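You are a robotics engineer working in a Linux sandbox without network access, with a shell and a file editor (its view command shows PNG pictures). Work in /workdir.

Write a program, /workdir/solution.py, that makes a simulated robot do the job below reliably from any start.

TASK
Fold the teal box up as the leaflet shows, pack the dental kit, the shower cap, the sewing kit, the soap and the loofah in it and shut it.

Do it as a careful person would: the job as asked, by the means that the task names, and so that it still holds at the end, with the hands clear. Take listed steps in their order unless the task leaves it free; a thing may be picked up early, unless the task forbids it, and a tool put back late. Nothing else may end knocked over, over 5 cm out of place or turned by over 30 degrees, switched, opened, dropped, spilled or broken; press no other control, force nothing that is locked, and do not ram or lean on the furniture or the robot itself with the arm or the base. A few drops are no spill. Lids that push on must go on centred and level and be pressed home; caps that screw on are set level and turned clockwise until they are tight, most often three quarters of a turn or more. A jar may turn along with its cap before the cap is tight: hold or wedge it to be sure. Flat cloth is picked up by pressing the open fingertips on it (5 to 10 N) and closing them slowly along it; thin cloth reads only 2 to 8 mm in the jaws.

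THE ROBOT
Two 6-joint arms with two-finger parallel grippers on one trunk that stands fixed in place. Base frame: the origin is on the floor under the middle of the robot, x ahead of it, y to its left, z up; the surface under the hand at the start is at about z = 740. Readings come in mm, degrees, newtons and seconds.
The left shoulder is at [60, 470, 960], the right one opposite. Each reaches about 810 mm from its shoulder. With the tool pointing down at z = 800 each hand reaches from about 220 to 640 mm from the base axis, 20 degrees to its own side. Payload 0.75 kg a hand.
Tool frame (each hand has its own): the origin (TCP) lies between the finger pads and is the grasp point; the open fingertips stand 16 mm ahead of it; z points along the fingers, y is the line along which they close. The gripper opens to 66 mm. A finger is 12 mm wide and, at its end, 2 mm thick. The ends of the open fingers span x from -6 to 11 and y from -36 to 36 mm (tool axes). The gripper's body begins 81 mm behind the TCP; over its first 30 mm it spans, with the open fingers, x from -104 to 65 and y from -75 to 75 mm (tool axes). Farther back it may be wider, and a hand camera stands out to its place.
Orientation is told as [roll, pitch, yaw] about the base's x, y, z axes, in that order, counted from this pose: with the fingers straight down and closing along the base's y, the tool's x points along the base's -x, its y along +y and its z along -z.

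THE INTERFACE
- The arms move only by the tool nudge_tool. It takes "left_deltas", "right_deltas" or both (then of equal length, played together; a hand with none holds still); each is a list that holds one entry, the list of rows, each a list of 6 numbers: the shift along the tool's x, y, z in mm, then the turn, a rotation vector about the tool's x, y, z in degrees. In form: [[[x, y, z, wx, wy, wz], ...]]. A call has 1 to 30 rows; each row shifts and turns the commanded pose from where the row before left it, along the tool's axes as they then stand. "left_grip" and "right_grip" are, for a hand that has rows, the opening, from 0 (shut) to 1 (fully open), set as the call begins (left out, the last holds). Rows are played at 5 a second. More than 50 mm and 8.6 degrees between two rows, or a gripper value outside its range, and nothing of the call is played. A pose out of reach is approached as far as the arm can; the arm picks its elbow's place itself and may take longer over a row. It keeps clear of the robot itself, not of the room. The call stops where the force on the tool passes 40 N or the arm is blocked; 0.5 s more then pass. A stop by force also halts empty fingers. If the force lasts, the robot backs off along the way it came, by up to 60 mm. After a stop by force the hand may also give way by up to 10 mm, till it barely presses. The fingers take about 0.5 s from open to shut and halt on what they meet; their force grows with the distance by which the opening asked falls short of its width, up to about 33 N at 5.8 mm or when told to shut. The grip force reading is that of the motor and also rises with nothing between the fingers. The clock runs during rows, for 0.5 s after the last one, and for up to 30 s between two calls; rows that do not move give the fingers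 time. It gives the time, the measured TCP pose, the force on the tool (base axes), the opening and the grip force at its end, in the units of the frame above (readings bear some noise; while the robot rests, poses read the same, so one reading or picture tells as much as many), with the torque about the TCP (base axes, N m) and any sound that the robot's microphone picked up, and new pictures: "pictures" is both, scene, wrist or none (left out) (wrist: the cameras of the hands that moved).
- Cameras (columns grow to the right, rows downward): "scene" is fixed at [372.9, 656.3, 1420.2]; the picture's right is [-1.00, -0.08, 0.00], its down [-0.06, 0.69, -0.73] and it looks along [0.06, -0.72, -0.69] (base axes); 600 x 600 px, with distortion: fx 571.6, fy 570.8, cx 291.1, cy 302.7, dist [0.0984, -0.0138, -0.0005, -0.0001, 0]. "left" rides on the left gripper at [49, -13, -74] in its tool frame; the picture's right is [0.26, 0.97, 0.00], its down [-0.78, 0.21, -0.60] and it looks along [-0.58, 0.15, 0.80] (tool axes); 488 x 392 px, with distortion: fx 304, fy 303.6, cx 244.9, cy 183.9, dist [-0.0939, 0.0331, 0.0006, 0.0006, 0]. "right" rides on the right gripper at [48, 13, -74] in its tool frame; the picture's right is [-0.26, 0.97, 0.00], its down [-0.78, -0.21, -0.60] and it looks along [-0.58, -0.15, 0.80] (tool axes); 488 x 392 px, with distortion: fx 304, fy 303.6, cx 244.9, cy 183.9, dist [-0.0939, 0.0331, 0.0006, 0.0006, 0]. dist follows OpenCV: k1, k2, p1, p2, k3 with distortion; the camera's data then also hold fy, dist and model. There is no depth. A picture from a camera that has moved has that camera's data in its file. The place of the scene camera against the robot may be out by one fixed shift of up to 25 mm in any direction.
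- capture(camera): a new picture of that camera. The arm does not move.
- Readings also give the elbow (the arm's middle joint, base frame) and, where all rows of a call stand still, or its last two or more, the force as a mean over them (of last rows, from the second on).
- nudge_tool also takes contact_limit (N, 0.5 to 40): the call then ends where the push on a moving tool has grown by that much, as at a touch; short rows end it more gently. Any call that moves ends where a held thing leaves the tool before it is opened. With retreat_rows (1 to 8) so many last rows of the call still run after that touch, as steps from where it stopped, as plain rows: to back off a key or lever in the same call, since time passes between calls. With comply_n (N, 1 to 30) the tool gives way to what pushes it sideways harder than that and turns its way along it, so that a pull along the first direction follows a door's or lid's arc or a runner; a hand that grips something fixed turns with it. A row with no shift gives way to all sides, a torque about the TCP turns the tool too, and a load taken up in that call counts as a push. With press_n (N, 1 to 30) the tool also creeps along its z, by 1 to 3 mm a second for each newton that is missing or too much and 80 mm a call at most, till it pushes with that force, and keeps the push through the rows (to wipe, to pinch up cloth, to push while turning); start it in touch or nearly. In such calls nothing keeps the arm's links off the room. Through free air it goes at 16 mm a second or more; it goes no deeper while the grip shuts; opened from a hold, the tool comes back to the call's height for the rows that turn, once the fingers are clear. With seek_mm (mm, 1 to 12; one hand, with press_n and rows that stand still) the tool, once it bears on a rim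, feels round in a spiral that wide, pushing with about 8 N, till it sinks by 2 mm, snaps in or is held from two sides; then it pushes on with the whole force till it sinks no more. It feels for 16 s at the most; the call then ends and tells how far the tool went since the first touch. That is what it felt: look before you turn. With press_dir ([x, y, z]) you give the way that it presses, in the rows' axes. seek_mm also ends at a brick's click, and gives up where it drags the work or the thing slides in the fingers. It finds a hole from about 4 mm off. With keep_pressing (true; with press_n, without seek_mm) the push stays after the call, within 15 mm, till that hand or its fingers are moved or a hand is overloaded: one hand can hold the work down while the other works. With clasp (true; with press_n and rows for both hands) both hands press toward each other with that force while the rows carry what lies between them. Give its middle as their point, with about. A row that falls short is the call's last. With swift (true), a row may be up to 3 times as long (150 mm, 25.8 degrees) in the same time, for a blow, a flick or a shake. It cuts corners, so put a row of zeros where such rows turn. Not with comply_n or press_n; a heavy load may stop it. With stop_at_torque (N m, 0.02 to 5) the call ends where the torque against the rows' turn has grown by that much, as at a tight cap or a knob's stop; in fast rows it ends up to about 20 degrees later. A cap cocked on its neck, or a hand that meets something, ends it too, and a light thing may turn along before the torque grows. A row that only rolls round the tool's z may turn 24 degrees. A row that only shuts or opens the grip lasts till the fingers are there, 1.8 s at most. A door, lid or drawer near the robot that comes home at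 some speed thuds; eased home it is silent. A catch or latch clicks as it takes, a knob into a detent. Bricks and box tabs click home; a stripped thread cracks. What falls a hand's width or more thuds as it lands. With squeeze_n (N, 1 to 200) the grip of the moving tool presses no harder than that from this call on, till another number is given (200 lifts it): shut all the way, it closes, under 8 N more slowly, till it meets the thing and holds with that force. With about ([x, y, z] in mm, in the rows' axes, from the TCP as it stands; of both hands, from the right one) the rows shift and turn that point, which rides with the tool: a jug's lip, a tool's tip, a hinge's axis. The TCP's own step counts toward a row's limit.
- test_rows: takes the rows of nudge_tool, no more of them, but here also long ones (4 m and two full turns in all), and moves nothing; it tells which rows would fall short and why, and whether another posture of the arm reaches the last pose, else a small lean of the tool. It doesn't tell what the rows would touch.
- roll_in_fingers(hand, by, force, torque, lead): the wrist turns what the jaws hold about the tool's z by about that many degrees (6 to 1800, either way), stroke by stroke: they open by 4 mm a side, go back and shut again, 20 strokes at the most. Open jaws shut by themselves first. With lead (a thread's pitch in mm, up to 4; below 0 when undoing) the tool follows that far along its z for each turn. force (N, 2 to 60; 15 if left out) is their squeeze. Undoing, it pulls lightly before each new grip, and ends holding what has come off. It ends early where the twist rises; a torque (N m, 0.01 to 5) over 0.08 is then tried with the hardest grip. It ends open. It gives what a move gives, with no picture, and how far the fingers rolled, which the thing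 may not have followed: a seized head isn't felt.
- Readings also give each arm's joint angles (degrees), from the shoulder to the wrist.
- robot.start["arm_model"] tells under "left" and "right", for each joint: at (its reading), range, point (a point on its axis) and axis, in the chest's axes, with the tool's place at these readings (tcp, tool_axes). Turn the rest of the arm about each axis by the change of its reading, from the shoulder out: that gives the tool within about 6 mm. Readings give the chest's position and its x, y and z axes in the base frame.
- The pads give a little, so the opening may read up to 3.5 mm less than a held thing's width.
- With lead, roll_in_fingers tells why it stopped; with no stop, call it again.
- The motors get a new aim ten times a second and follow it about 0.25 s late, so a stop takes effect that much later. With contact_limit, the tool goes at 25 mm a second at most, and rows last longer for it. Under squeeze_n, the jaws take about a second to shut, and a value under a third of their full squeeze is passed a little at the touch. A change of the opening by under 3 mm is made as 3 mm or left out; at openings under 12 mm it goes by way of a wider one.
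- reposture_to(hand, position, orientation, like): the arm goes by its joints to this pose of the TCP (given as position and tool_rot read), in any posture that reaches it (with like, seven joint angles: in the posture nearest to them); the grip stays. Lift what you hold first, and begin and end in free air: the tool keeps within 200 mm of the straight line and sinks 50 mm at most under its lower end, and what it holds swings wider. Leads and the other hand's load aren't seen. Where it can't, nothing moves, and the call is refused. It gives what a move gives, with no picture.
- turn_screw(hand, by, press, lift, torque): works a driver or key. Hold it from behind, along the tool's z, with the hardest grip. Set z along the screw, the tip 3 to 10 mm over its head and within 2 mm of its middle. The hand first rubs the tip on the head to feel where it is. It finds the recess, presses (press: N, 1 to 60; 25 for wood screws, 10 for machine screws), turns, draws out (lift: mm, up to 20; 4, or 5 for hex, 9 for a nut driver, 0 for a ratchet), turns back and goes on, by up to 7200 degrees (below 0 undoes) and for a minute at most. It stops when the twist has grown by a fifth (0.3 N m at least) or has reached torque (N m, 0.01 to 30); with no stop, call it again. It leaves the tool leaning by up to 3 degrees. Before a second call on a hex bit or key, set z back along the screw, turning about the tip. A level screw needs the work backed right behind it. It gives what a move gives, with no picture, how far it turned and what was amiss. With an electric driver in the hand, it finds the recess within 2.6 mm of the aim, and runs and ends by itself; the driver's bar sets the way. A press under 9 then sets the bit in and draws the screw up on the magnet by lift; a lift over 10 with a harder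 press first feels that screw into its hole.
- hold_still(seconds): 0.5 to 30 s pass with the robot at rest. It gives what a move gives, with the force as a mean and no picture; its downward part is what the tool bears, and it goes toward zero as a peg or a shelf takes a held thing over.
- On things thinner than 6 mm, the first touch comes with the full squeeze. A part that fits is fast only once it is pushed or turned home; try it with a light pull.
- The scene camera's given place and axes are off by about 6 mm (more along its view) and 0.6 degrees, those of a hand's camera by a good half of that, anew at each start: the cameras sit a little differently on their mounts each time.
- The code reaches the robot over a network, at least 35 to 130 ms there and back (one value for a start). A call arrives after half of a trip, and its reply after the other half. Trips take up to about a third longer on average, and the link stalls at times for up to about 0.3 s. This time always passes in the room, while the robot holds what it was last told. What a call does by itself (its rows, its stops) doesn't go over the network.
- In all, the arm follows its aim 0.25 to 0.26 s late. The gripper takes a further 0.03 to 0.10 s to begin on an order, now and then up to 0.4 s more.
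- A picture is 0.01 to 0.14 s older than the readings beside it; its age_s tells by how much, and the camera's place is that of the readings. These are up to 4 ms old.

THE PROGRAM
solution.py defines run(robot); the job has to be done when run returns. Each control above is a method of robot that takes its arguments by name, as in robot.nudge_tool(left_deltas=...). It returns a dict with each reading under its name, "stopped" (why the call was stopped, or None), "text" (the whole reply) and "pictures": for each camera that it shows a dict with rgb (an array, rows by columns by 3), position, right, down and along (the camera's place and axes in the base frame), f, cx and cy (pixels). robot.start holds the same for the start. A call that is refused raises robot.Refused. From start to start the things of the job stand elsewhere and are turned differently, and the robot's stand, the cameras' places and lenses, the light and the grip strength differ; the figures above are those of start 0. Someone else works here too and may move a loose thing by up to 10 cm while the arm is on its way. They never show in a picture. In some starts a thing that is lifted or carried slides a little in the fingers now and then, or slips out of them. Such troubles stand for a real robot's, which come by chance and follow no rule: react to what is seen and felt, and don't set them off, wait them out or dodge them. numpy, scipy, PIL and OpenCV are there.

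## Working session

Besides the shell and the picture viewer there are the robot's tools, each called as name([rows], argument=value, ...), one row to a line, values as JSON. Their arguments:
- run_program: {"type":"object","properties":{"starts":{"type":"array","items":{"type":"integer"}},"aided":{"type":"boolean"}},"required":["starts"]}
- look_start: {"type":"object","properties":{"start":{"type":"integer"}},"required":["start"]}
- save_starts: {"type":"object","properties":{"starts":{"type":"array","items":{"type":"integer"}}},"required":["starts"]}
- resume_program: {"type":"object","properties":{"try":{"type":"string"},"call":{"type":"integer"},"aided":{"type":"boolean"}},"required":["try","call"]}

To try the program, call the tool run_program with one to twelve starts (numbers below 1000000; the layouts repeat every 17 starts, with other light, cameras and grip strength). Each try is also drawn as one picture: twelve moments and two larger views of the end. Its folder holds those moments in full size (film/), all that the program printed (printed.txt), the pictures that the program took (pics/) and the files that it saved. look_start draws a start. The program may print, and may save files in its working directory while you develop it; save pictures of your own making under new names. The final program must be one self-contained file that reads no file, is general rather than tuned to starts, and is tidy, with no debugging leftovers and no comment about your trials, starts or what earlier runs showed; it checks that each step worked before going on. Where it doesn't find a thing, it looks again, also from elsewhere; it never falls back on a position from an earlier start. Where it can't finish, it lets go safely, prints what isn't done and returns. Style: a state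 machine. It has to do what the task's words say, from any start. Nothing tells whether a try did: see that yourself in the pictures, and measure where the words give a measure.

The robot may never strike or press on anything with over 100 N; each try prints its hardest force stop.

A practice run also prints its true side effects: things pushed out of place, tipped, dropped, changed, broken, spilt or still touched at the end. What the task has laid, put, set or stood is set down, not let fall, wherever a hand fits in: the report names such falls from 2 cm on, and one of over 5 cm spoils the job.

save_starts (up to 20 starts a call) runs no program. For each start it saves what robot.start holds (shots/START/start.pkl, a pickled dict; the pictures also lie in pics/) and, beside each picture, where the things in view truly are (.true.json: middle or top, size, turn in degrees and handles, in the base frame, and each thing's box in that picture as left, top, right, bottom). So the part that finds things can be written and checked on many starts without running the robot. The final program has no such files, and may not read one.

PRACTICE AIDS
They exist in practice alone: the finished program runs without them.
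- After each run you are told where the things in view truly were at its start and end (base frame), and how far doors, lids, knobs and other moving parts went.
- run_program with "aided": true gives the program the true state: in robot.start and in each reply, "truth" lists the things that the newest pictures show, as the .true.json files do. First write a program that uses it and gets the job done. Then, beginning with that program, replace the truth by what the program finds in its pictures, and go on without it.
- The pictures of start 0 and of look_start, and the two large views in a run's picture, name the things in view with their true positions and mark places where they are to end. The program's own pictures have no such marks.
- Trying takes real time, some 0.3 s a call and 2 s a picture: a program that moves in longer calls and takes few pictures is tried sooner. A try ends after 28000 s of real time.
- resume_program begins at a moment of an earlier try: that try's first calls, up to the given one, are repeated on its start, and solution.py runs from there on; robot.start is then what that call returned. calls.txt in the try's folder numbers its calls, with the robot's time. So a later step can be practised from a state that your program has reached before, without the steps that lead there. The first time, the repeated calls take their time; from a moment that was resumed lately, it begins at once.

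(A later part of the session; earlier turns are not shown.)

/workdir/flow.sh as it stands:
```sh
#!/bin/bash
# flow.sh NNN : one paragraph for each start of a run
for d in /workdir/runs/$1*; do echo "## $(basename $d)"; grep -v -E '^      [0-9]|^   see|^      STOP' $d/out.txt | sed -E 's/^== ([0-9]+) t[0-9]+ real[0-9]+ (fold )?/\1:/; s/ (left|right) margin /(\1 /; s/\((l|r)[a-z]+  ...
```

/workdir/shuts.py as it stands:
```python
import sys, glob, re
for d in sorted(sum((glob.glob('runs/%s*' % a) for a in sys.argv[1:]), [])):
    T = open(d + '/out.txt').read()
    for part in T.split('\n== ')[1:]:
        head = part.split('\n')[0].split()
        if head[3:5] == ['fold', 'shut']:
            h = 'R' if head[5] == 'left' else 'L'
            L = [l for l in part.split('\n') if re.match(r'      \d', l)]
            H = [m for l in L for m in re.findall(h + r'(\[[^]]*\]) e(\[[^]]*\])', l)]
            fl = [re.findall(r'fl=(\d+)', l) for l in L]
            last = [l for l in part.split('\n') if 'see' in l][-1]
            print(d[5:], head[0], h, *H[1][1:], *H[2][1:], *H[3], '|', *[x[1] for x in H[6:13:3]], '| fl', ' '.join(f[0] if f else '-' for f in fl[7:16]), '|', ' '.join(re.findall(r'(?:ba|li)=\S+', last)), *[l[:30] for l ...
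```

```bash
cd /workdir; ./flow.sh 094 | sed -E 's/[0-9]+:(right|left|rfe|lfe|rbe|lbe|front|inner|tabs|back)\([lr][0-9]+\) //g'; python3 shuts.py 094
```

```text
## 094_start122
0:survey 59:mv 153:mv 215:mv 314:mv 354:mv 366:rwing(l28) 398:lwing(r26) 432:flap(l28) 463:set_out 475:pack 497:pack 519:pack Trouble: stopped in row 4 (right hand): the held thing left the tool 536:review 544:pack 566:pack 572:pack 595:pack 618:mv 630:inspect 636:shut(l15) 666:finish The box is folded, packed and shut. == end 667 t1166 real2188  
## 094_start124
0:survey 89:mv 158:mv 158:make_room 191:mv 280:mv 435:mv 447:rwing(l28) 480:lwing(r28) 512:flap(l28) 542:set_out 555:put_board_back 588:review 597:pack 619:pack 643:pack 671:pack 693:pack 693:set_out 706:pack 728:inspect 732:shut(l15) 762:finish The box is folded, packed and shut. == end 763 t1290 real2296  
## 094_start129
0:survey 86:mv 262:mv inner: stopped in row 1 (left hand): F 40 N 362:mv 403:mv 415:rwing(l28) 447:lwing(r12) 479:mv 491:flap(l28) 522:set_out 535:pack 557:pack 579:pack 586:pack 606:pack 628:pack 648:pack 654:pack 679:pack 679:set_out 693:pack 713:pack 736:mv 749:inspect 753:shut(l14) 783:finish The box is folded, packed and shut. == end 784 t1389 real2361  
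## 094_start130
0:survey 61:mv 156:mv 306:mv 348:lwing(r28) 381:mv 393:rwing(l28) 425:flap(r28) 456:set_out 470:pack 493:pack 514:pack 536:pack 559:pack 580:mv 592:inspect 596:shut(l15) 628:finish The box is folded, packed and shut. == end 629 t1146 real2086  
## 094_start132
0:survey 56:mv 56:make_room 84:mv 206:mv 361:mv 373:rwing(l28) 406:lwing(r28) 437:flap(l28) 469:set_out 482:pack 507:put_board_back 532:review 542:pack 562:pack 584:pack 606:pack 629:pack 651:inspect 656:shut(l15) 687:finish The box is folded, packed and shut. == end 688 t1213 real2216  
## 094_start133
0:survey 63:mv 63:make_room 88:mv 206:mv 332:mv 373:mv 386:rwing(l28) 419:lwing(r28) 451:flap(r12) 482:set_out 497:pack 518:pack 537:pack 559:pack 585:put_board_back 624:review 633:pack 657:pack 681:pack 704:inspect 709:shut(l15) shut: stopped in row 3 (left hand): F 40 N 733:inspect 737:shut(l15) shut: the box has slipped from under the fingers 762:inspect 767:shut(l17) shut: stopped in row 2 (left hand): F 48 N 793:inspect 798:shut(l17) shut: stopped in row 3 (left hand): F 42 N 826:inspect 831:shut(l17) shut: stopped in row 14 (left hand): F 48 N 853:inspect 859:shut(l17) shut: stopped in row 4 (left hand): F 40 N == end 886 t1465 real2516  
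## 094_start135
0:survey 58:mv 103:mv 187:mv Trouble: stopped in row 1 (left hand): F 40 N 200:review 319:mv 361:mv 374:rwing(l28) 406:lwing(r28) 437:mv 449:flap(r25) 479:set_out 492:pack 512:pack 533:pack 557:pack 581:pack 602:pack 626:mv 638:inspect 642:shut(l15) 672:finish The box is folded, packed and shut. == end 673 t1254 real2239  
## 094_start145
0:survey 59:mv 59:make_room 95:mv 218:mv 343:mv 383:mv 395:rwing(l28) 428:lwing(r26) 460:mv 473:flap(l28) 505:set_out 517:put_board_back 558:review 567:pack 587:pack 608:pack 631:pack 652:pack 675:pack 697:mv 710:inspect 714:shut(l15) 746:finish The box is folded, packed and shut. == end 747 t1306 real2348  
094_start122 636 R [1 -2 0] [-2 1 1] [43 -77 55] [-2 1 -4] | [1 2 -4] [2 2 -4] [2 2 -4] | fl 70 84 110 113 112 113 99 100 99 | ba=86/88 li=96/93
094_start124 732 R [1 1 1] [0 0 0] [44 -77 58] [-1 1 -1] | [1 1 -1] [1 1 -1] [1 1 -1] | fl 68 85 111 112 110 111 92 91 91 | ba=85/88 li=94/94
094_start129 753 R [0 -1 0] [-1 0 0] [45 -78 55] [0 1 -3] | [1 0 -3] [0 0 -3] [0 0 -3] | fl 71 82 109 110 110 110 100 101 96 | ba=85/88 li=95/94
094_start130 596 R [0 0 0] [1 1 -1] [46 -77 56] [1 1 -3] | [1 -1 -3] [1 -1 -3] [1 -1 -3] | fl 67 83 109 110 109 109 99 99 99 | ba=85/88 li=100/93
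094_start132 656 R [0 0 1] [0 0 0] [46 -79 56] [1 -1 -2] | [-1 -1 -2] [0 -2 -2] [0 -2 -2] | fl 70 83 109 110 109 109 92 91 91 | ba=86/88 li=93/94
094_start133 709 R [3 -1 1] [-2 1 -1] [44 -78 58] [-1 0 -1] | [2 -2 -2] [0 0 0] [-3 0 -1] | fl 54 45 48 48 50 50 50 50 | ba=43/41 li=22/26 shut: stopped in row 3 (left h
094_start133 737 R [2 0 1] [-2 0 0] [44 -77 57] [-1 2 -2] | [2 1 -2] [4 3 -2] [-3 -3 -6] | fl 26 29 42 20 40 43 43 43 43 | ba=43/46 li=44/42 shut: the box has slipped from
094_start133 767 R [-2 1 0] [2 1 5] [19 -75 62] [4 3 4] | [-1 -8 2] [5 3 3] [-1 0 0] | fl 18 19 29 28 22 22 35 35 35 | ba=46/46 li=40/42 shut: stopped in row 2 (left h
094_start133 798 R [-2 0 2] [2 0 -1] [18 -77 57] [3 0 -2] | [-1 -6 -3] [3 0 -3] [0 0 0] | fl 35 12 14 24 23 14 15 30 30 | ba=47/46 li=41/43 shut: stopped in row 3 (left h
094_start133 831 R [3 1 1] [-3 1 2] [13 -77 56] [-2 0 -3] | [0 0 0] [-3 2 4] | fl 31 31 31 31 31 | ba=50/48 li=41/44 shut: stopped in row 14 (left 
094_start133 859 R [1 -3 0] [-2 1 -1] [16 -77 59] [1 1 1] | [1 -1 -3] [4 5 -3] [0 0 0] | fl 31 12 13 24 24 19 20 29 29 | ba=47/46 li=42/43 shut: stopped in row 4 (left h
094_start135 642 R [3 0 1] [-1 1 0] [45 -76 58] [0 2 0] | [2 0 -1] [2 0 -2] [2 0 -2] | fl 71 87 113 117 117 118 100 100 99 | ba=85/88 li=94/94
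094_start145 714 R [-1 3 3] [2 -3 1] [-47 -78 58] [-2 1 -1] | [1 2 -3] [1 2 -3] [1 2 -3] | fl 61 68 84 109 111 110 110 108 112 | ba=84/88 li=96/95
```

```bash
cd /workdir && cat calls.sh; ./calls.sh 094_start133 449 482 | cut -c1-260; echo ....; ./calls.sh 094_start133 703 737 | cut -c1-260
```

```text
#!/bin/bash
# calls.sh run from to [drop-regex]: the moves between two call numbers
awk -v a=$2 -v b=$3 '/^      [0-9]/{n=$1} n>=a && n<=b' /workdir/runs/$1/out.txt | sed -E -e 's/  */ /g' -e "s/ (${4:-zzz})=[-0-9/]+//g" | cut -c1-220
 452 L[31 197 34] e[1 2 -2] F[-2 -1 3] g0 R[-10 325 50] e[1 1 1] F[-11 7 1] g66 557,170,789/109/33 ba=33 R=90 rfe=88 rbe=88 rw=97 L=90 lfe=89 lbe=89 lw=98
 456 L[30 197 16] e[0 2 1] F[4 4 3] g0 557,170,789/109/33 fr=89 to=92 in=88 ba=33 R=90 rw=97 L=90 lfe=89 lbe=89 lw=98
 457 L[30 195 5] e[0 0 0] F[5 4 3] g0 557,170,789/109/33 fr=89 to=92 in=88 ba=33 R=90 rw=97 L=90 lfe=89 lbe=89 lw=98
 458 L[29 194 4] e[-1 -1 -2] F[2 1 24] g0 557,170,789/109/33 fr=89 to=92 in=88 ba=33 R=90 rw=97 L=90 lfe=89 lbe=89 lw=98
 460 R[25 11 50] e[0 0 1] F[-2 -3 -2] g66 L[-107 -29 4] e[-1 1 -2] F[1 -1 25] g0 557,170,789/109/33 fr=89 to=92 in=88 ba=33 R=90 rw=97 L=90 lfe=89 lbe=89 lw=98
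 461 R[18 12 22] e[-3 0 5] F[0 2 3] g66 L[-107 -29 4] e[-1 1 -2] F[1 -1 26] g0 557,170,789/109/33 fr=89 to=92 in=88 ba=33 R=90 rw=97 L=90 lfe=89 lbe=89 lw=98
 462 R[21 11 5] e[1 -1 1] F[2 2 8] g66 L[-107 -29 4] e[-1 1 -2] F[2 0 25] g0 557,170,789/109/33 fr=89 to=92 in=88 ba=33 R=90 rw=97 L=90 lfe=89 lbe=89 lw=98
 463 R[21 11 5] e[1 -1 1] F[6 8 15] g66 L[-107 -29 4] e[-1 1 -2] F[1 -1 26] g0 557,170,789/109/33 fr=89 to=92 in=88 ba=33 R=90 rw=97 L=90 lfe=89 lbe=89 lw=98
 464 R[21 10 5] e[7 -1 1] F[12 13 10] g66 L[-107 -29 4] e[-1 1 -2] F[2 -2 25] g0 557,170,789/109/33 fr=89 to=92 in=88 ba=33 R=90 rw=97 L=90 lfe=89 lbe=89 lw=98
 465 R[13 9 6] e[2 -3 1] F[16 10 12] g66 L[-107 -29 4] e[-1 1 -2] F[-3 -3 22] g0 557,170,789/109/33 fr=89 to=92 in=88 ba=33 R=90 rw=97 L=90 lfe=89 lbe=89 lw=98
 466 R[13 9 6] e[2 -3 0] F[6 -3 8] g66 L[-107 -29 4] e[-1 1 -2] F[-3 -3 23] g0 557,170,789/109/33 fr=89 to=92 in=88 ba=33 fl=2 R=90 rw=97 L=90 lfe=89 lbe=89 lw=98
 467 R[12 10 6] e[2 -3 0] F[3 -5 5] g66 L[-107 -29 4] e[-1 1 -2] F[-3 -2 22] g0 557,170,789/109/33 fr=89 to=92 in=88 ba=33 fl=4 R=90 rw=97 L=90 lfe=89 lbe=89 lw=98
 468 R[11 -2 6] e[1 -3 -1] F[16 8 3] g66 L[-107 -29 4] e[-1 1 -2] F[-3 -2 23] g0 557,170,789/108/33 fr=89 to=92 in=88 ba=33 fl=4 R=90 rw=97 L=90 lfe=89 lbe=89 lw=98
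 469 R[4 -1 32] e[10 -4 -11] F[14 7 1] g66 L[-107 -29 4] e[-1 1 -2] F[-5 3 21] g0 557,170,789/108/33 fr=89 to=92 in=88 ba=33 fl=36 R=90 rw=97 L=90 lfe=89 lbe=89 lw=98
 470 R[-20 4 35] e[4 -3 -2] F[12 6 3] g66 L[-107 -29 4] e[-1 1 -2] F[0 -1 25] g0 557,170,789/108/33 fr=89 to=92 in=88 ba=33 fl=74 R=90 rw=97 L=90 lfe=89 lbe=89 lw=98
 471 R[-35 4 33] e[4 -3 -5] F[13 7 5] g66 L[-107 -29 4] e[-1 1 -2] F[-1 -1 25] g0 557,170,789/109/33 fr=89 to=92 in=88 ba=33 fl=100 R=90 rw=97 L=90 lfe=89 lbe=89 lw=98
 472 R[-35 4 33] e[4 -3 -5] F[13 6 4] g66 L[-107 -29 4] e[-1 1 -2] F[-2 1 24] g0 557,170,789/109/33 fr=89 to=92 in=88 ba=33 fl=101 R=90 rw=97 L=90 lfe=89 lbe=89 lw=98
 473 R[-10 10 23] e[4 3 -11] F[-9 -9 -4] g66 L[-107 -29 4] e[-1 1 -2] F[1 -3 28] g0 557,170,789/109/33 fr=89 to=92 in=88 ba=33 fl=57 R=90 rw=97 L=90 lfe=89 lbe=89 lw=98
 474 R[-9 7 85] e[5 -1 -8] F[-1 -1 -4] g66 L[-107 -29 4] e[-1 1 -2] F[2 -2 28] g0 557,170,789/109/33 fr=89 to=92 in=88 ba=33 fl=54 R=90 rw=97 L=90 lfe=89 lbe=89 lw=98
 475 L[29 194 4] e[-1 -1 -1] F[3 3 5] g0 558,170,789/108/33 fr=89 to=92 in=88 ba=33 fl=54 R=90 rw=97 L=90 lfe=89 lbe=89 lw=98
 476 L[31 193 69] e[1 -2 -2] F[1 0 -5] g0 558,170,789/108/33 fr=89 to=92 in=88 ba=33 fl=54 R=90 rw=97 L=90 lfe=89 lbe=89 lw=98
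 477 L[57 305 309] e[0 1 -3] F[-1 -1 4] g66 558,170,789/108/33 fr=89 to=92 in=88 ba=33 fl=54 R=90 rw=97 L=90 lfe=89 lbe=89 lw=98
 478 R[-73 214 195] e[-3 0 -6] F[5 -11 -1] g66 558,170,789/108/33 fr=89 to=92 in=88 ba=33 fl=54 R=90 rw=97 L=90 lfe=89 lbe=89 lw=98
 see 482 box [576.9 175.8 108.6 34.3] err [18.9 5.8] 0.6 tilt 33 moved 2 fr=90/89 to=90/92 in=90/88 ba=34/33 fl=52/54 R=90/90 rfe=90/90 rbe=90/88 rw=97/97 L=90/90 lfe=90/90 lbe=90/89 lw=98/98
== 482 t869 real1806 set_out
....
 705 R[-6 -39 223] e[2 1 -3] F[6 14 0] g66 334,66,741/-18/0 fr=89 to=92 in=88 ba=33 R=90 rfe=88 rbe=88 L=90 lfe=89 lbe=89 lw=98
 706 L[-103 29 198] e[-1 0 -4] F[-6 2 0] g66 334,66,741/-18/0 fr=89 to=92 in=88 ba=33 R=90 L=90 lfe=89 lbe=89 lw=98
 see 709 box [335.4 63. -18.3 0. ] err [ 1.4 -3. ] -0.3 tilt 0 moved 1 fr=90/89 to=90/92 in=90/88 ba=33/33 fl=51/54 R=90/90 rfe=90/90 rbe=90/88 rw=100/97 L=90/90 lfe=90/90 lbe=90/89 lw=98/98
 see 709 dental kit True [354.7 128.2 743. -18. ] ('err', array([2.7, 0.2]), np.float64(0.0), 753.0, 0)
 see 709 shower cap True [387.5 72.3 743. -18.5] ('err', array([3.5, 0.3]), np.float64(-0.5), 753.0, 0)
 see 709 sewing kit True [310.6 93.4 743. -17.6] ('err', array([2.6, 0.4]), np.float64(0.4), 751.0, 0)
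 see 709 soap True [291.4 39.6 743. -18.2] ('err', array([ 3.4, -0.4]), np.float64(-0.2), 752.0, 0)
 see 709 loofah True [362.7 18.7 743. -17.7] ('err', array([ 2.7, -0.3]), np.float64(0.3), 754.0, 0)
== 709 t1218 real2197 fold shut left margin 15
 710 L[-18 263 173] e[-3 1 0] F[1 -1 3] g66 R[47 -81 88] e[2 -2 -1] F[-1 0 2] g28 334,66,741/-18/0 fr=89 to=92 in=88 fl=54 R=90 rfe=88 rbe=88 rw=97 lw=98
 714 R[48 -79 69] e[3 -1 1] F[-4 -7 4] g0 334,66,741/-18/0 fr=89 to=92 in=88 fl=54 R=90 rfe=88 rbe=88 rw=97 lw=98
 715 R[43 -77 58] e[-2 1 -1] F[-4 -5 4] g0 334,66,741/-18/0 fr=90 to=92 in=88 fl=54 R=90 rfe=88 rbe=88 rw=97 lw=98
 716 R[44 -78 58] e[-1 0 -1] F[-3 -5 5] g0 334,66,741/-18/0 fr=90 to=92 in=88 fl=54 R=90 rfe=88 rbe=88 rw=97 lw=98
 717 R[47 -76 57] e[2 2 -2] F[2 2 24] g0 334,66,741/-18/0 fr=90 to=95 in=84 fl=54 R=90 rfe=88 rbe=88 rw=97 lw=98
 719 L[179 3 173] e[0 3 0] F[-1 -1 3] g66 R[-163 -62 57] e[2 -2 -2] F[1 0 24] g0 334,66,741/-18/0 fr=90 to=95 in=84 fl=54 R=90 rfe=88 rbe=88 rw=97 lw=98
 720 L[161 3 91] e[-1 2 -3] F[0 -1 2] g66 R[-163 -62 57] e[2 -2 -2] F[-1 1 24] g0 334,66,741/-18/0 fr=90 to=95 in=84 ba=33 fl=54 R=90 rw=97 lw=98
 721 L[-141 0 139] e[-1 0 0] F[7 6 1] g66 R[-163 -62 56] e[2 -2 -3] F[0 1 25] g0 333,64,742/-19/0 fr=90 to=95 in=84 li=52 fl=54 R=90 rw=97 L=90 lw=98
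 722 L[-120 2 152] e[0 1 25] F[0 7 31] g67 R[-163 -62 56] e[2 -2 -3] F[4 -1 21] g0 333,64,741/-19/0 fr=89 to=95 in=84 li=58 fl=45 R=90 rw=97 L=90 lw=98
 STOP stopped in row 3 (left hand): the force on the tool passed its limit at 40 N (the readings are from after the stop); the commanded pose is now the measured one
 723 L[-125 2 155] e[0 0 0] F[-3 -2 10] g66 R[-163 -62 56] e[0 0 0] F[-1 2 3] g0 333,64,741/-19/0 fr=90 to=95 in=84 li=50 fl=48 R=90 rw=96 L=90 lw=96
shut: stopped in row 3 (left hand): the force on the tool passed its limit at 40 N (the readings are from after the stop); the commanded pose is now the measured one
 724 L[-17 -39 156] e[0 0 2] F[2 -5 8] g66 333,64,741/-19/0 fr=90 to=95 in=84 li=47 fl=48 R=90 rw=96 L=90 lw=96
 725 L[-16 -34 172] e[2 4 -3] F[0 0 -4] g66 333,64,742/-18/0 fr=90 to=95 in=84 li=44 fl=50 R=90 rfe=90 rbe=90 rw=96 lw=96
 727 R[47 -76 56] e[0 0 0] F[1 2 -2] g0 333,64,742/-18/0 fr=90 to=95 in=84 li=44 fl=50 R=90 rfe=89 rbe=89 rw=96 lw=96
 728 R[76 -106 143] e[1 -2 1] F[2 3 -4] g0 333,64,742/-18/0 fr=90 to=95 in=84 li=44 fl=50 R=90 rw=96 L=90 lw=96
 729 L[-192 54 142] e[-2 0 0] F[1 -1 2] g66 R[-29 -69 278] e[-3 0 -1] F[4 12 2] g66 294,85,742/-13/0 fr=90 to=95 in=84 ba=41 li=26 fl=50 L=90 lfe=90 lbe=90 lw=96
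 see 733 box [296.1 82.6 -12.8 0. ] err [ 2.1 -2.4] 0.2 tilt 0 moved 47 fr=90/90 to=90/95 in=90/84 ba=43/41 li=22/26 fl=50/50 R=90/90 rfe=90/90 rbe=90/89 rw=98/96 L=90/90 lfe=90/90 lbe=90/90 lw=97/96
== 733 t1250 real2245 inspect
 734 L[-161 39 270] e[0 -2 -1] F[0 0 -5] g66 R[-13 -38 229] e[-1 1 3] F[0 -3 1] g66 294,85,742/-13/0 fr=90 to=95 in=84 li=26 fl=50 R=90 rw=96 L=90 lw=96
 see 737 box [296.1 82.7 -12.9 0. ] err [ 2.1 -2.3] 0.1 tilt 0 moved 0 fr=90/90 to=90/95 in=90/84 ba=43/41 li=22/26 fl=50/50 R=90/90 rfe=90/90 rbe=90/89 rw=93/96 L=90/90 lfe=90/90 lbe=90/90 lw=97/96
 see 737 dental kit True [309. 147.9 743. -12.9] ('err', array([ 3. , -0.1]), np.float64(0.1), 753.0, 0)
 see 737 shower cap True [346.9 95.4 743. -13.8] ('err', array([2.9, 0.4]), np.float64(-0.8), 753.0, 0)
 see 737 sewing kit True [268.6 109.3 743. -12.4] ('err', array([ 3.6, -0.7]), np.float64(0.6), 752.0, 0)
 see 737 soap True [254.6 54.2 743. -13.4] ('err', array([ 3.6, -0.8]), np.float64(-0.4), 753.0, 0)
 see 737 loofah True [326.9 41.1 743. -12.2] ('err', array([2.9, 0.1]), np.float64(0.8), 754.0, 0)
== 737 t1256 real2250 fold shut left margin 15
```

```bash
cd /workdir && cat src/p5*
```

```text
# ------------------------------------------------------------------ the folds
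# A stroke is given in the frame of a crease: u across it and out, v along it, w up.

OUTER, INNER = (0, OPEN / 2, TIP), (0, -OPEN / 2 - 1, TIP)
ACROSS = rigid((0, 0, 0), [[0, 1, 0], [1, 0, 0], [0, 0, -1]])
ROLL = 16

# The hand goes through the poses while its point pushes with the force; then it does what the duty names.
Move = namedtuple('Move', 'poses force point grip mm rows duty')


def move(*poses, force=(0, 0, 0), point=OUTER, grip=None, mm=6, rows=1, duty=None):
    return Move(poses, np.array(force, float), np.array(point, float), grip, mm, rows, duty)


def pad(u, v, w, lean=0, roll=0, yaw=0, point=OUTER):
    """The tool pose that has this point of a finger at u, v, w, with the jaws across the crease."""
    return shift(u, v, w) @ rot('z', yaw) @ rot('x', roll) @ rot('y', lean) @ ACROSS @ shift(*-np.array(point, float))


def at_rest(angle):
    """The angle to which a crease springs back from this one."""
    return .585 * angle - 4.5


def corner(s):
    """The corner of the fingertip that has got under the card."""
    return 6 * s, OPEN / 2, TIP - 12 * sind(ROLL)


def on_edge(u, w, lean, s):
    return pad(u, 12.5 * s, w, lean, -ROLL * s, 10 * s, corner(s))


def on_face(r, angle, s, lean=7):
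    lean, roll = np.interp(angle, (105, 165), (lean, max(25, lean + 8))), np.interp(angle, (105, 165), (ROLL, 10))
    return pad(r * cosd(angle) + 1.5 * sind(angle), 6 * s, 1.5 + r * sind(angle) - 1.5 * cosd(angle), lean, -roll * s)


def get_under(length, s, push, lean=7):
    """One corner of a fingertip lifts the card's edge by friction, and the other walks in under it."""
    first, u, w = (-6 * s, OPEN / 2, TIP), length - push / 4, 12 * sind(ROLL)

    def at(u, w, roll, yaw=-10):
        return pad(u, 0, w, lean, roll * s, yaw * s, first)

    return [move(at(length + 12, 45, 3), grip=OPEN),
            move(at(length + 8, 12, 3), mm=9, duty='aim'),
            move(at(length + 7, 0, 3), mm=4),
            move(force=(0, 0, -6), point=first, rows=2, duty='feel'),
            move(at(length + 7, 2, 3), at(length + 1, -.5, 3), point=first, mm=2),
            move(at(u, 0, 3), force=(-push, 0, -4), point=first, mm=2, rows=3, duty='edge'),
            move(at(u, w / 2, -ROLL / 2), force=(-push, 0, -3), point=first, duty='stay low'),
            move(at(u, w, -ROLL), force=(-push, 0, -3), point=first, duty='stay low'),
            move(at(u, w, -ROLL, 0), on_edge(u, w + 1, lean, s), force=(-push, 0, 0), point=corner(s), mm=25, duty='rise')]


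def lift(length, start, s, push, lean):
    """Raises a panel by its edge from where it rests to 55 degrees."""
    def at(angle, out=0):
        return on_edge((length - 2) * cosd(angle) + 1.5 * sind(angle) + out, length * sind(angle), lean + min(8, angle / 1.5), s)

    first = np.degrees(5 / length)
    if start < first:
        moves = get_under(length, s, push, lean)
    else:
        below = max(min(start, 55) - 2 * first, first / 2)
        moves = [move(shift(z=55) @ at(below, 12), grip=OPEN), move(at(below, 12), mm=12)]
    angles = [a for a in (2 * first, 3.2 * first, 25, 35, 45, 55) if a > min(start, 54)]
    return moves + [move(*map(at, angles), force=(-.8 * push, 0, 0), point=corner(s), mm=length / 13)]


def bend(length, r, start, top, press, s, lean):
    """Folds a short panel over to the top angle, so that it springs back to about upright."""
    moves = lift(length, start, s, 10, lean)
    for angles, force in (((78,), (-5, 0, -1)), ((95, 115), (-6, 0, -3)), ((130, 145), (-4, 0, -6)), ((160, 176), (-1, 0, -press))):
        if angles[0] < top:
            moves.append(move(*[on_face(r, min(a, top), s, lean) for a in angles], force=force))
    last = moves[-1]
    back = [on_face(r, a, s, lean) for a in (150, 125, 100, 80, 60) if at_rest(top) - 30 < a < top]
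    return moves + [move(force=last.force, rows=10, duty='gauge'), move(*back, mm=10), move(shift(z=60) @ back[-1], mm=25)]


def twist_ear(start, turn, tilt):
    """Pinches an ear by its upper edge and twists it far round; u, v, w are those of its upright hinge."""
    def at(angle, w=38):
        return rot('z', angle * turn) @ pad(0, 40 * turn, w, roll=tilt * turn, point=MID)

    start = min(start + 15, 80) if start > 10 else -20
    return [move(at(start, 85), grip=60 if start < 60 else 36),
            move(at(start, 62), mm=9, duty='aim'),
            move(at(start), mm=9),
            move(grip=0, rows=3, duty='pinched'),
            move(*map(at, np.linspace(start, 168, 12)[1:]), mm=25),
            move(rows=8, duty='pinched'),
            move(*map(at, np.linspace(168, 90, 6)[1:]), mm=25),
            move(grip=30, rows=2),
            move(at(90, 95), mm=25)]


def raise_front(front, turn, s):
    """Breaks the double crease at the top of the front wall, then raises the wall."""
    def at(u, w, lean):
        return pad(u, 6 * s, w, lean, -8 * s)

    u, w = 51 * cosd(front) + 57 * cosd(front + turn), 51 * sind(front) + 57 * sind(front + turn)
    arc = [on_edge(*k, s) for k in ((105, 13, 10), (102, 26, 8), (96, 40, 2), (88, 50, -6), (77, 53, -14), (66, 52, -18))]
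    arc = rot('y', -np.clip(front - 12, 0, 15) * (turn < 45)) @ np.array(arc + [at(55, 47, -18), at(43, 39, -12), at(33, 32, 0)])
    if w > 16:
        tips = apply(arc[:6], [corner(s)])[:, 0]
        first = np.sum(atand(tips[1:, 2], tips[1:, 0]) < atand(w, u) - 3)
        start = shift(max(u - tips[first, 0], 0) + 16) @ arc[first]
        moves = [move(shift(z=60) @ start, grip=OPEN), move(start, mm=10)]
    else:
        first, moves = 0, get_under(107.7, s, 7)
    return moves + [move(*arc[first:3], force=(-7, 0, 0), point=corner(s), mm=5),
                    move(*arc[max(first, 3):6], force=(-7, 0, -2), point=corner(s), mm=5),
                    move(*arc[6:], force=(-6, 0, -2), mm=5),
                    move(force=(-5, 0, -2), rows=3),
                    move(at(50, 35, 6), at(74, 28, 12), at(68, 12, 20), mm=9),
                    move(at(58, 4, 22), force=(-5, 0, -1), mm=5),
                    move(at(56, 9, 22), at(53, 17, 22), force=(-7, 0, 3), mm=5),
                    move(at(48, 29, 22), at(40, 39, 22), at(27, 49, 22), force=(-7, 0, -1.5), mm=5),
                    move(at(50, 40, 18), at(66, 28, 12), mm=12),
                    move(at(70, 110, 12), mm=25)]


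def roll_over(front, roll):
    """One finger holds the front wall upright while the other rolls the inner wall over the ears and into the slots."""
    def outer(u, w, lean, opening):
        return pad(u, 0, w, lean, roll, point=(0, opening / 2, TIP))

    def under(angle):
        r = np.interp(angle, (20, 85), (46, 41))
        return outer(r * cosd(angle), 1.5 + r * sind(angle), np.interp(angle, (10, 85), (20, 42)), OPEN)

    def astride(opening, w, lean=0, u=1.5, force=(0, 0, 0), **options):
        return move(outer(u, w, lean, max(opening, 10)), grip=opening, force=force, point=MID, **options)

    start = np.clip(front - 12, 8, 50)
    clear = under(start) @ shift(y=9)
    return [move(clear @ shift(z=-85), grip=OPEN),
            move(clear @ shift(z=-55), mm=10, duty='aim'),
            move(clear, mm=12),
            move(*map(under, np.linspace(start, 85, 7)), force=(-5, 0, 0)),
            *[astride(opening, 42, 42, 3, (-5, 0, -1)) for opening in (59, 52, 45, 39)],
            astride(39, 43, 24, 2, (-4, 0, -2)),
            astride(39, 37, 4, force=(-2, 0, -6)),
            astride(32, 30, force=(-2, 0, -8), rows=3),
            astride(32, 5, force=(-2, 0, -7), mm=4),
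            astride(22, 5, force=(-1, 0, -4), rows=3),
            astride(13, 5, force=(0, 0, -3), rows=3),
            astride(0, 5, rows=3),
            move(outer(1.5, 5, 7, 10), outer(1.5, 5, -10, 10), point=MID, grip=0, rows=6, duty='click'),
            move(rows=2, duty='gripped'),
            move(grip=30, rows=2),
            move(outer(1.5, 20, 0, 10), outer(1.5, 80, 0, 10), mm=20)]


def press_home(v, roll):
    """Presses the top of the front wall down until its tabs click."""
    def at(w):
        return pad(-7, v, w + 2 * abs(sind(roll)), 0, roll, 90, MID)

    return ([move(at(85), grip=0), move(at(65), mm=7, duty='aim'), move(at(55), mm=4)] +
            [move(force=(0, 0, -n), point=MID, rows=4) for n in (12, 22)] + [move(at(65), mm=5), move(at(110), mm=25)])


def tip_up(start, lean, roll):
    """Bends the crease of the back wall, which is held flat, by pushing the tray over by its front wall."""
    def at(angle, out=0):
        return shift(*apply(rot('y', angle), (-175 - out, 0, 35))) @ pad(0, 0, 1.5, -np.interp(angle, (0, 90), (40, lean)), roll, point=MID)

    def push(*angles, force=8, **options):
        return move(*map(at, angles), force=apply(rot('y', angles[-1]), (force, 0, 0)), point=MID, **options)

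    moves = [move(shift(z=60) @ at(start, 16), grip=0), move(at(start, 16), mm=12, duty='aim'), move(at(start), mm=4), push(start, rows=3)]
    moves += [push(a - 10, a, mm=11) for a in (15, 35, 55, 75, 92) if a > start + 10]
    return moves + [push(93, rows=8), push(85, 75, 65, force=6, mm=14), push(55, 45, force=4, mm=12),
                    move(at(45, 12), mm=4), move(shift(z=50) @ at(45, 30), mm=25)]


def shut_lid(back, lid, flap, roll):
    """Draws the lid over by its far corner, squeezes the flap in behind the front wall and presses the lid home."""
    def on(back, lid, inset, lean=0, opening=OPEN):
        a = back + lid
        u = 51.1 * cosd(back) + (163.1 - inset) * cosd(a) + 1.5 * sind(a)
        w = 1.5 + 51.1 * sind(back) + (163.1 - inset) * sind(a) - 1.5 * cosd(a)
        return pad(u, 0, w, lean, roll, point=(0, opening / 2 + 1, TIP))

    def hook(back, lid):
        depth, lean = np.interp(back + lid, (1, 8), (0, 22)), np.interp(back + lid, (10, 30), (18, 0))
        return shift(z=-depth) @ on(back, lid, 0, lean) if back + lid < 90 else on(back, lid, 24)

    def tuck(angle, opening, force=(0, 0, 0), **options):
        angle = max(angle, back + lid)
        return move(on(87, angle - 87, 50, 149 - angle + .6 * (opening - 49), opening), grip=opening, force=force, point=MID, mm=4, **options)

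    swing = [(b, l) for b, l in ((25, 0), (42, 0), (55, 3), (65, 7), (75, 10), (85, 12), (90, 22), (90, 34), (90, 43), (90, 52)) if b + l > back + lid]
    if swing:
        start, out = hook(back, lid), np.interp(back + lid + flap, (45, 90, 150), (54, 24, 12))
        moves = [move(shift(out, 0, 80) @ start, grip=OPEN),
                 move(shift(out, 0, 22) @ start, shift(12) @ start, mm=15),
                 move(*[hook(*k) for k in swing], force=(-1, 0, -.5), mm=16)]
    else:
        moves = [move(shift(z=70) @ on(back, lid, 50), grip=OPEN), move(shift(z=25) @ on(back, lid, 50), mm=12)]
    if back + lid < 170:
        moves += [tuck(145, OPEN, np.multiply((1.5, 0, -1.5), bool(swing)), duty='aim'),
                  tuck(148, 58, (4, 0, -2.5), rows=4),
                  tuck(150, 49, (6, 0, -3.5), rows=4, duty='squeeze'),
                  tuck(154, 49, (6, 0, -3), rows=3, duty='squeeze'),
                  tuck(159, 49, (6, 0, -3), rows=3),
                  tuck(169, 49, (6, 0, -2), duty='sunk'),
                  tuck(170, OPEN, (0, 0, -1))]
    return moves + [move(on(87, 85, 50, 0), force=(0, 0, -1.5), mm=4, rows=3, duty='release'),
                    move(on(87, 88, 51, 5), force=(0, 0, -1.5), mm=4, rows=3, duty='stay low'),
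                    move(on(87, 92.5, 52, 7), force=(0, 0, -1.5), mm=3),
                    move(force=(0, 0, -1.5), rows=20),
                    move(shift(z=8) @ on(87, 93, 52, 7), mm=4),
                    move(shift(z=90) @ on(87, 93, 52, 7), mm=25)]
```

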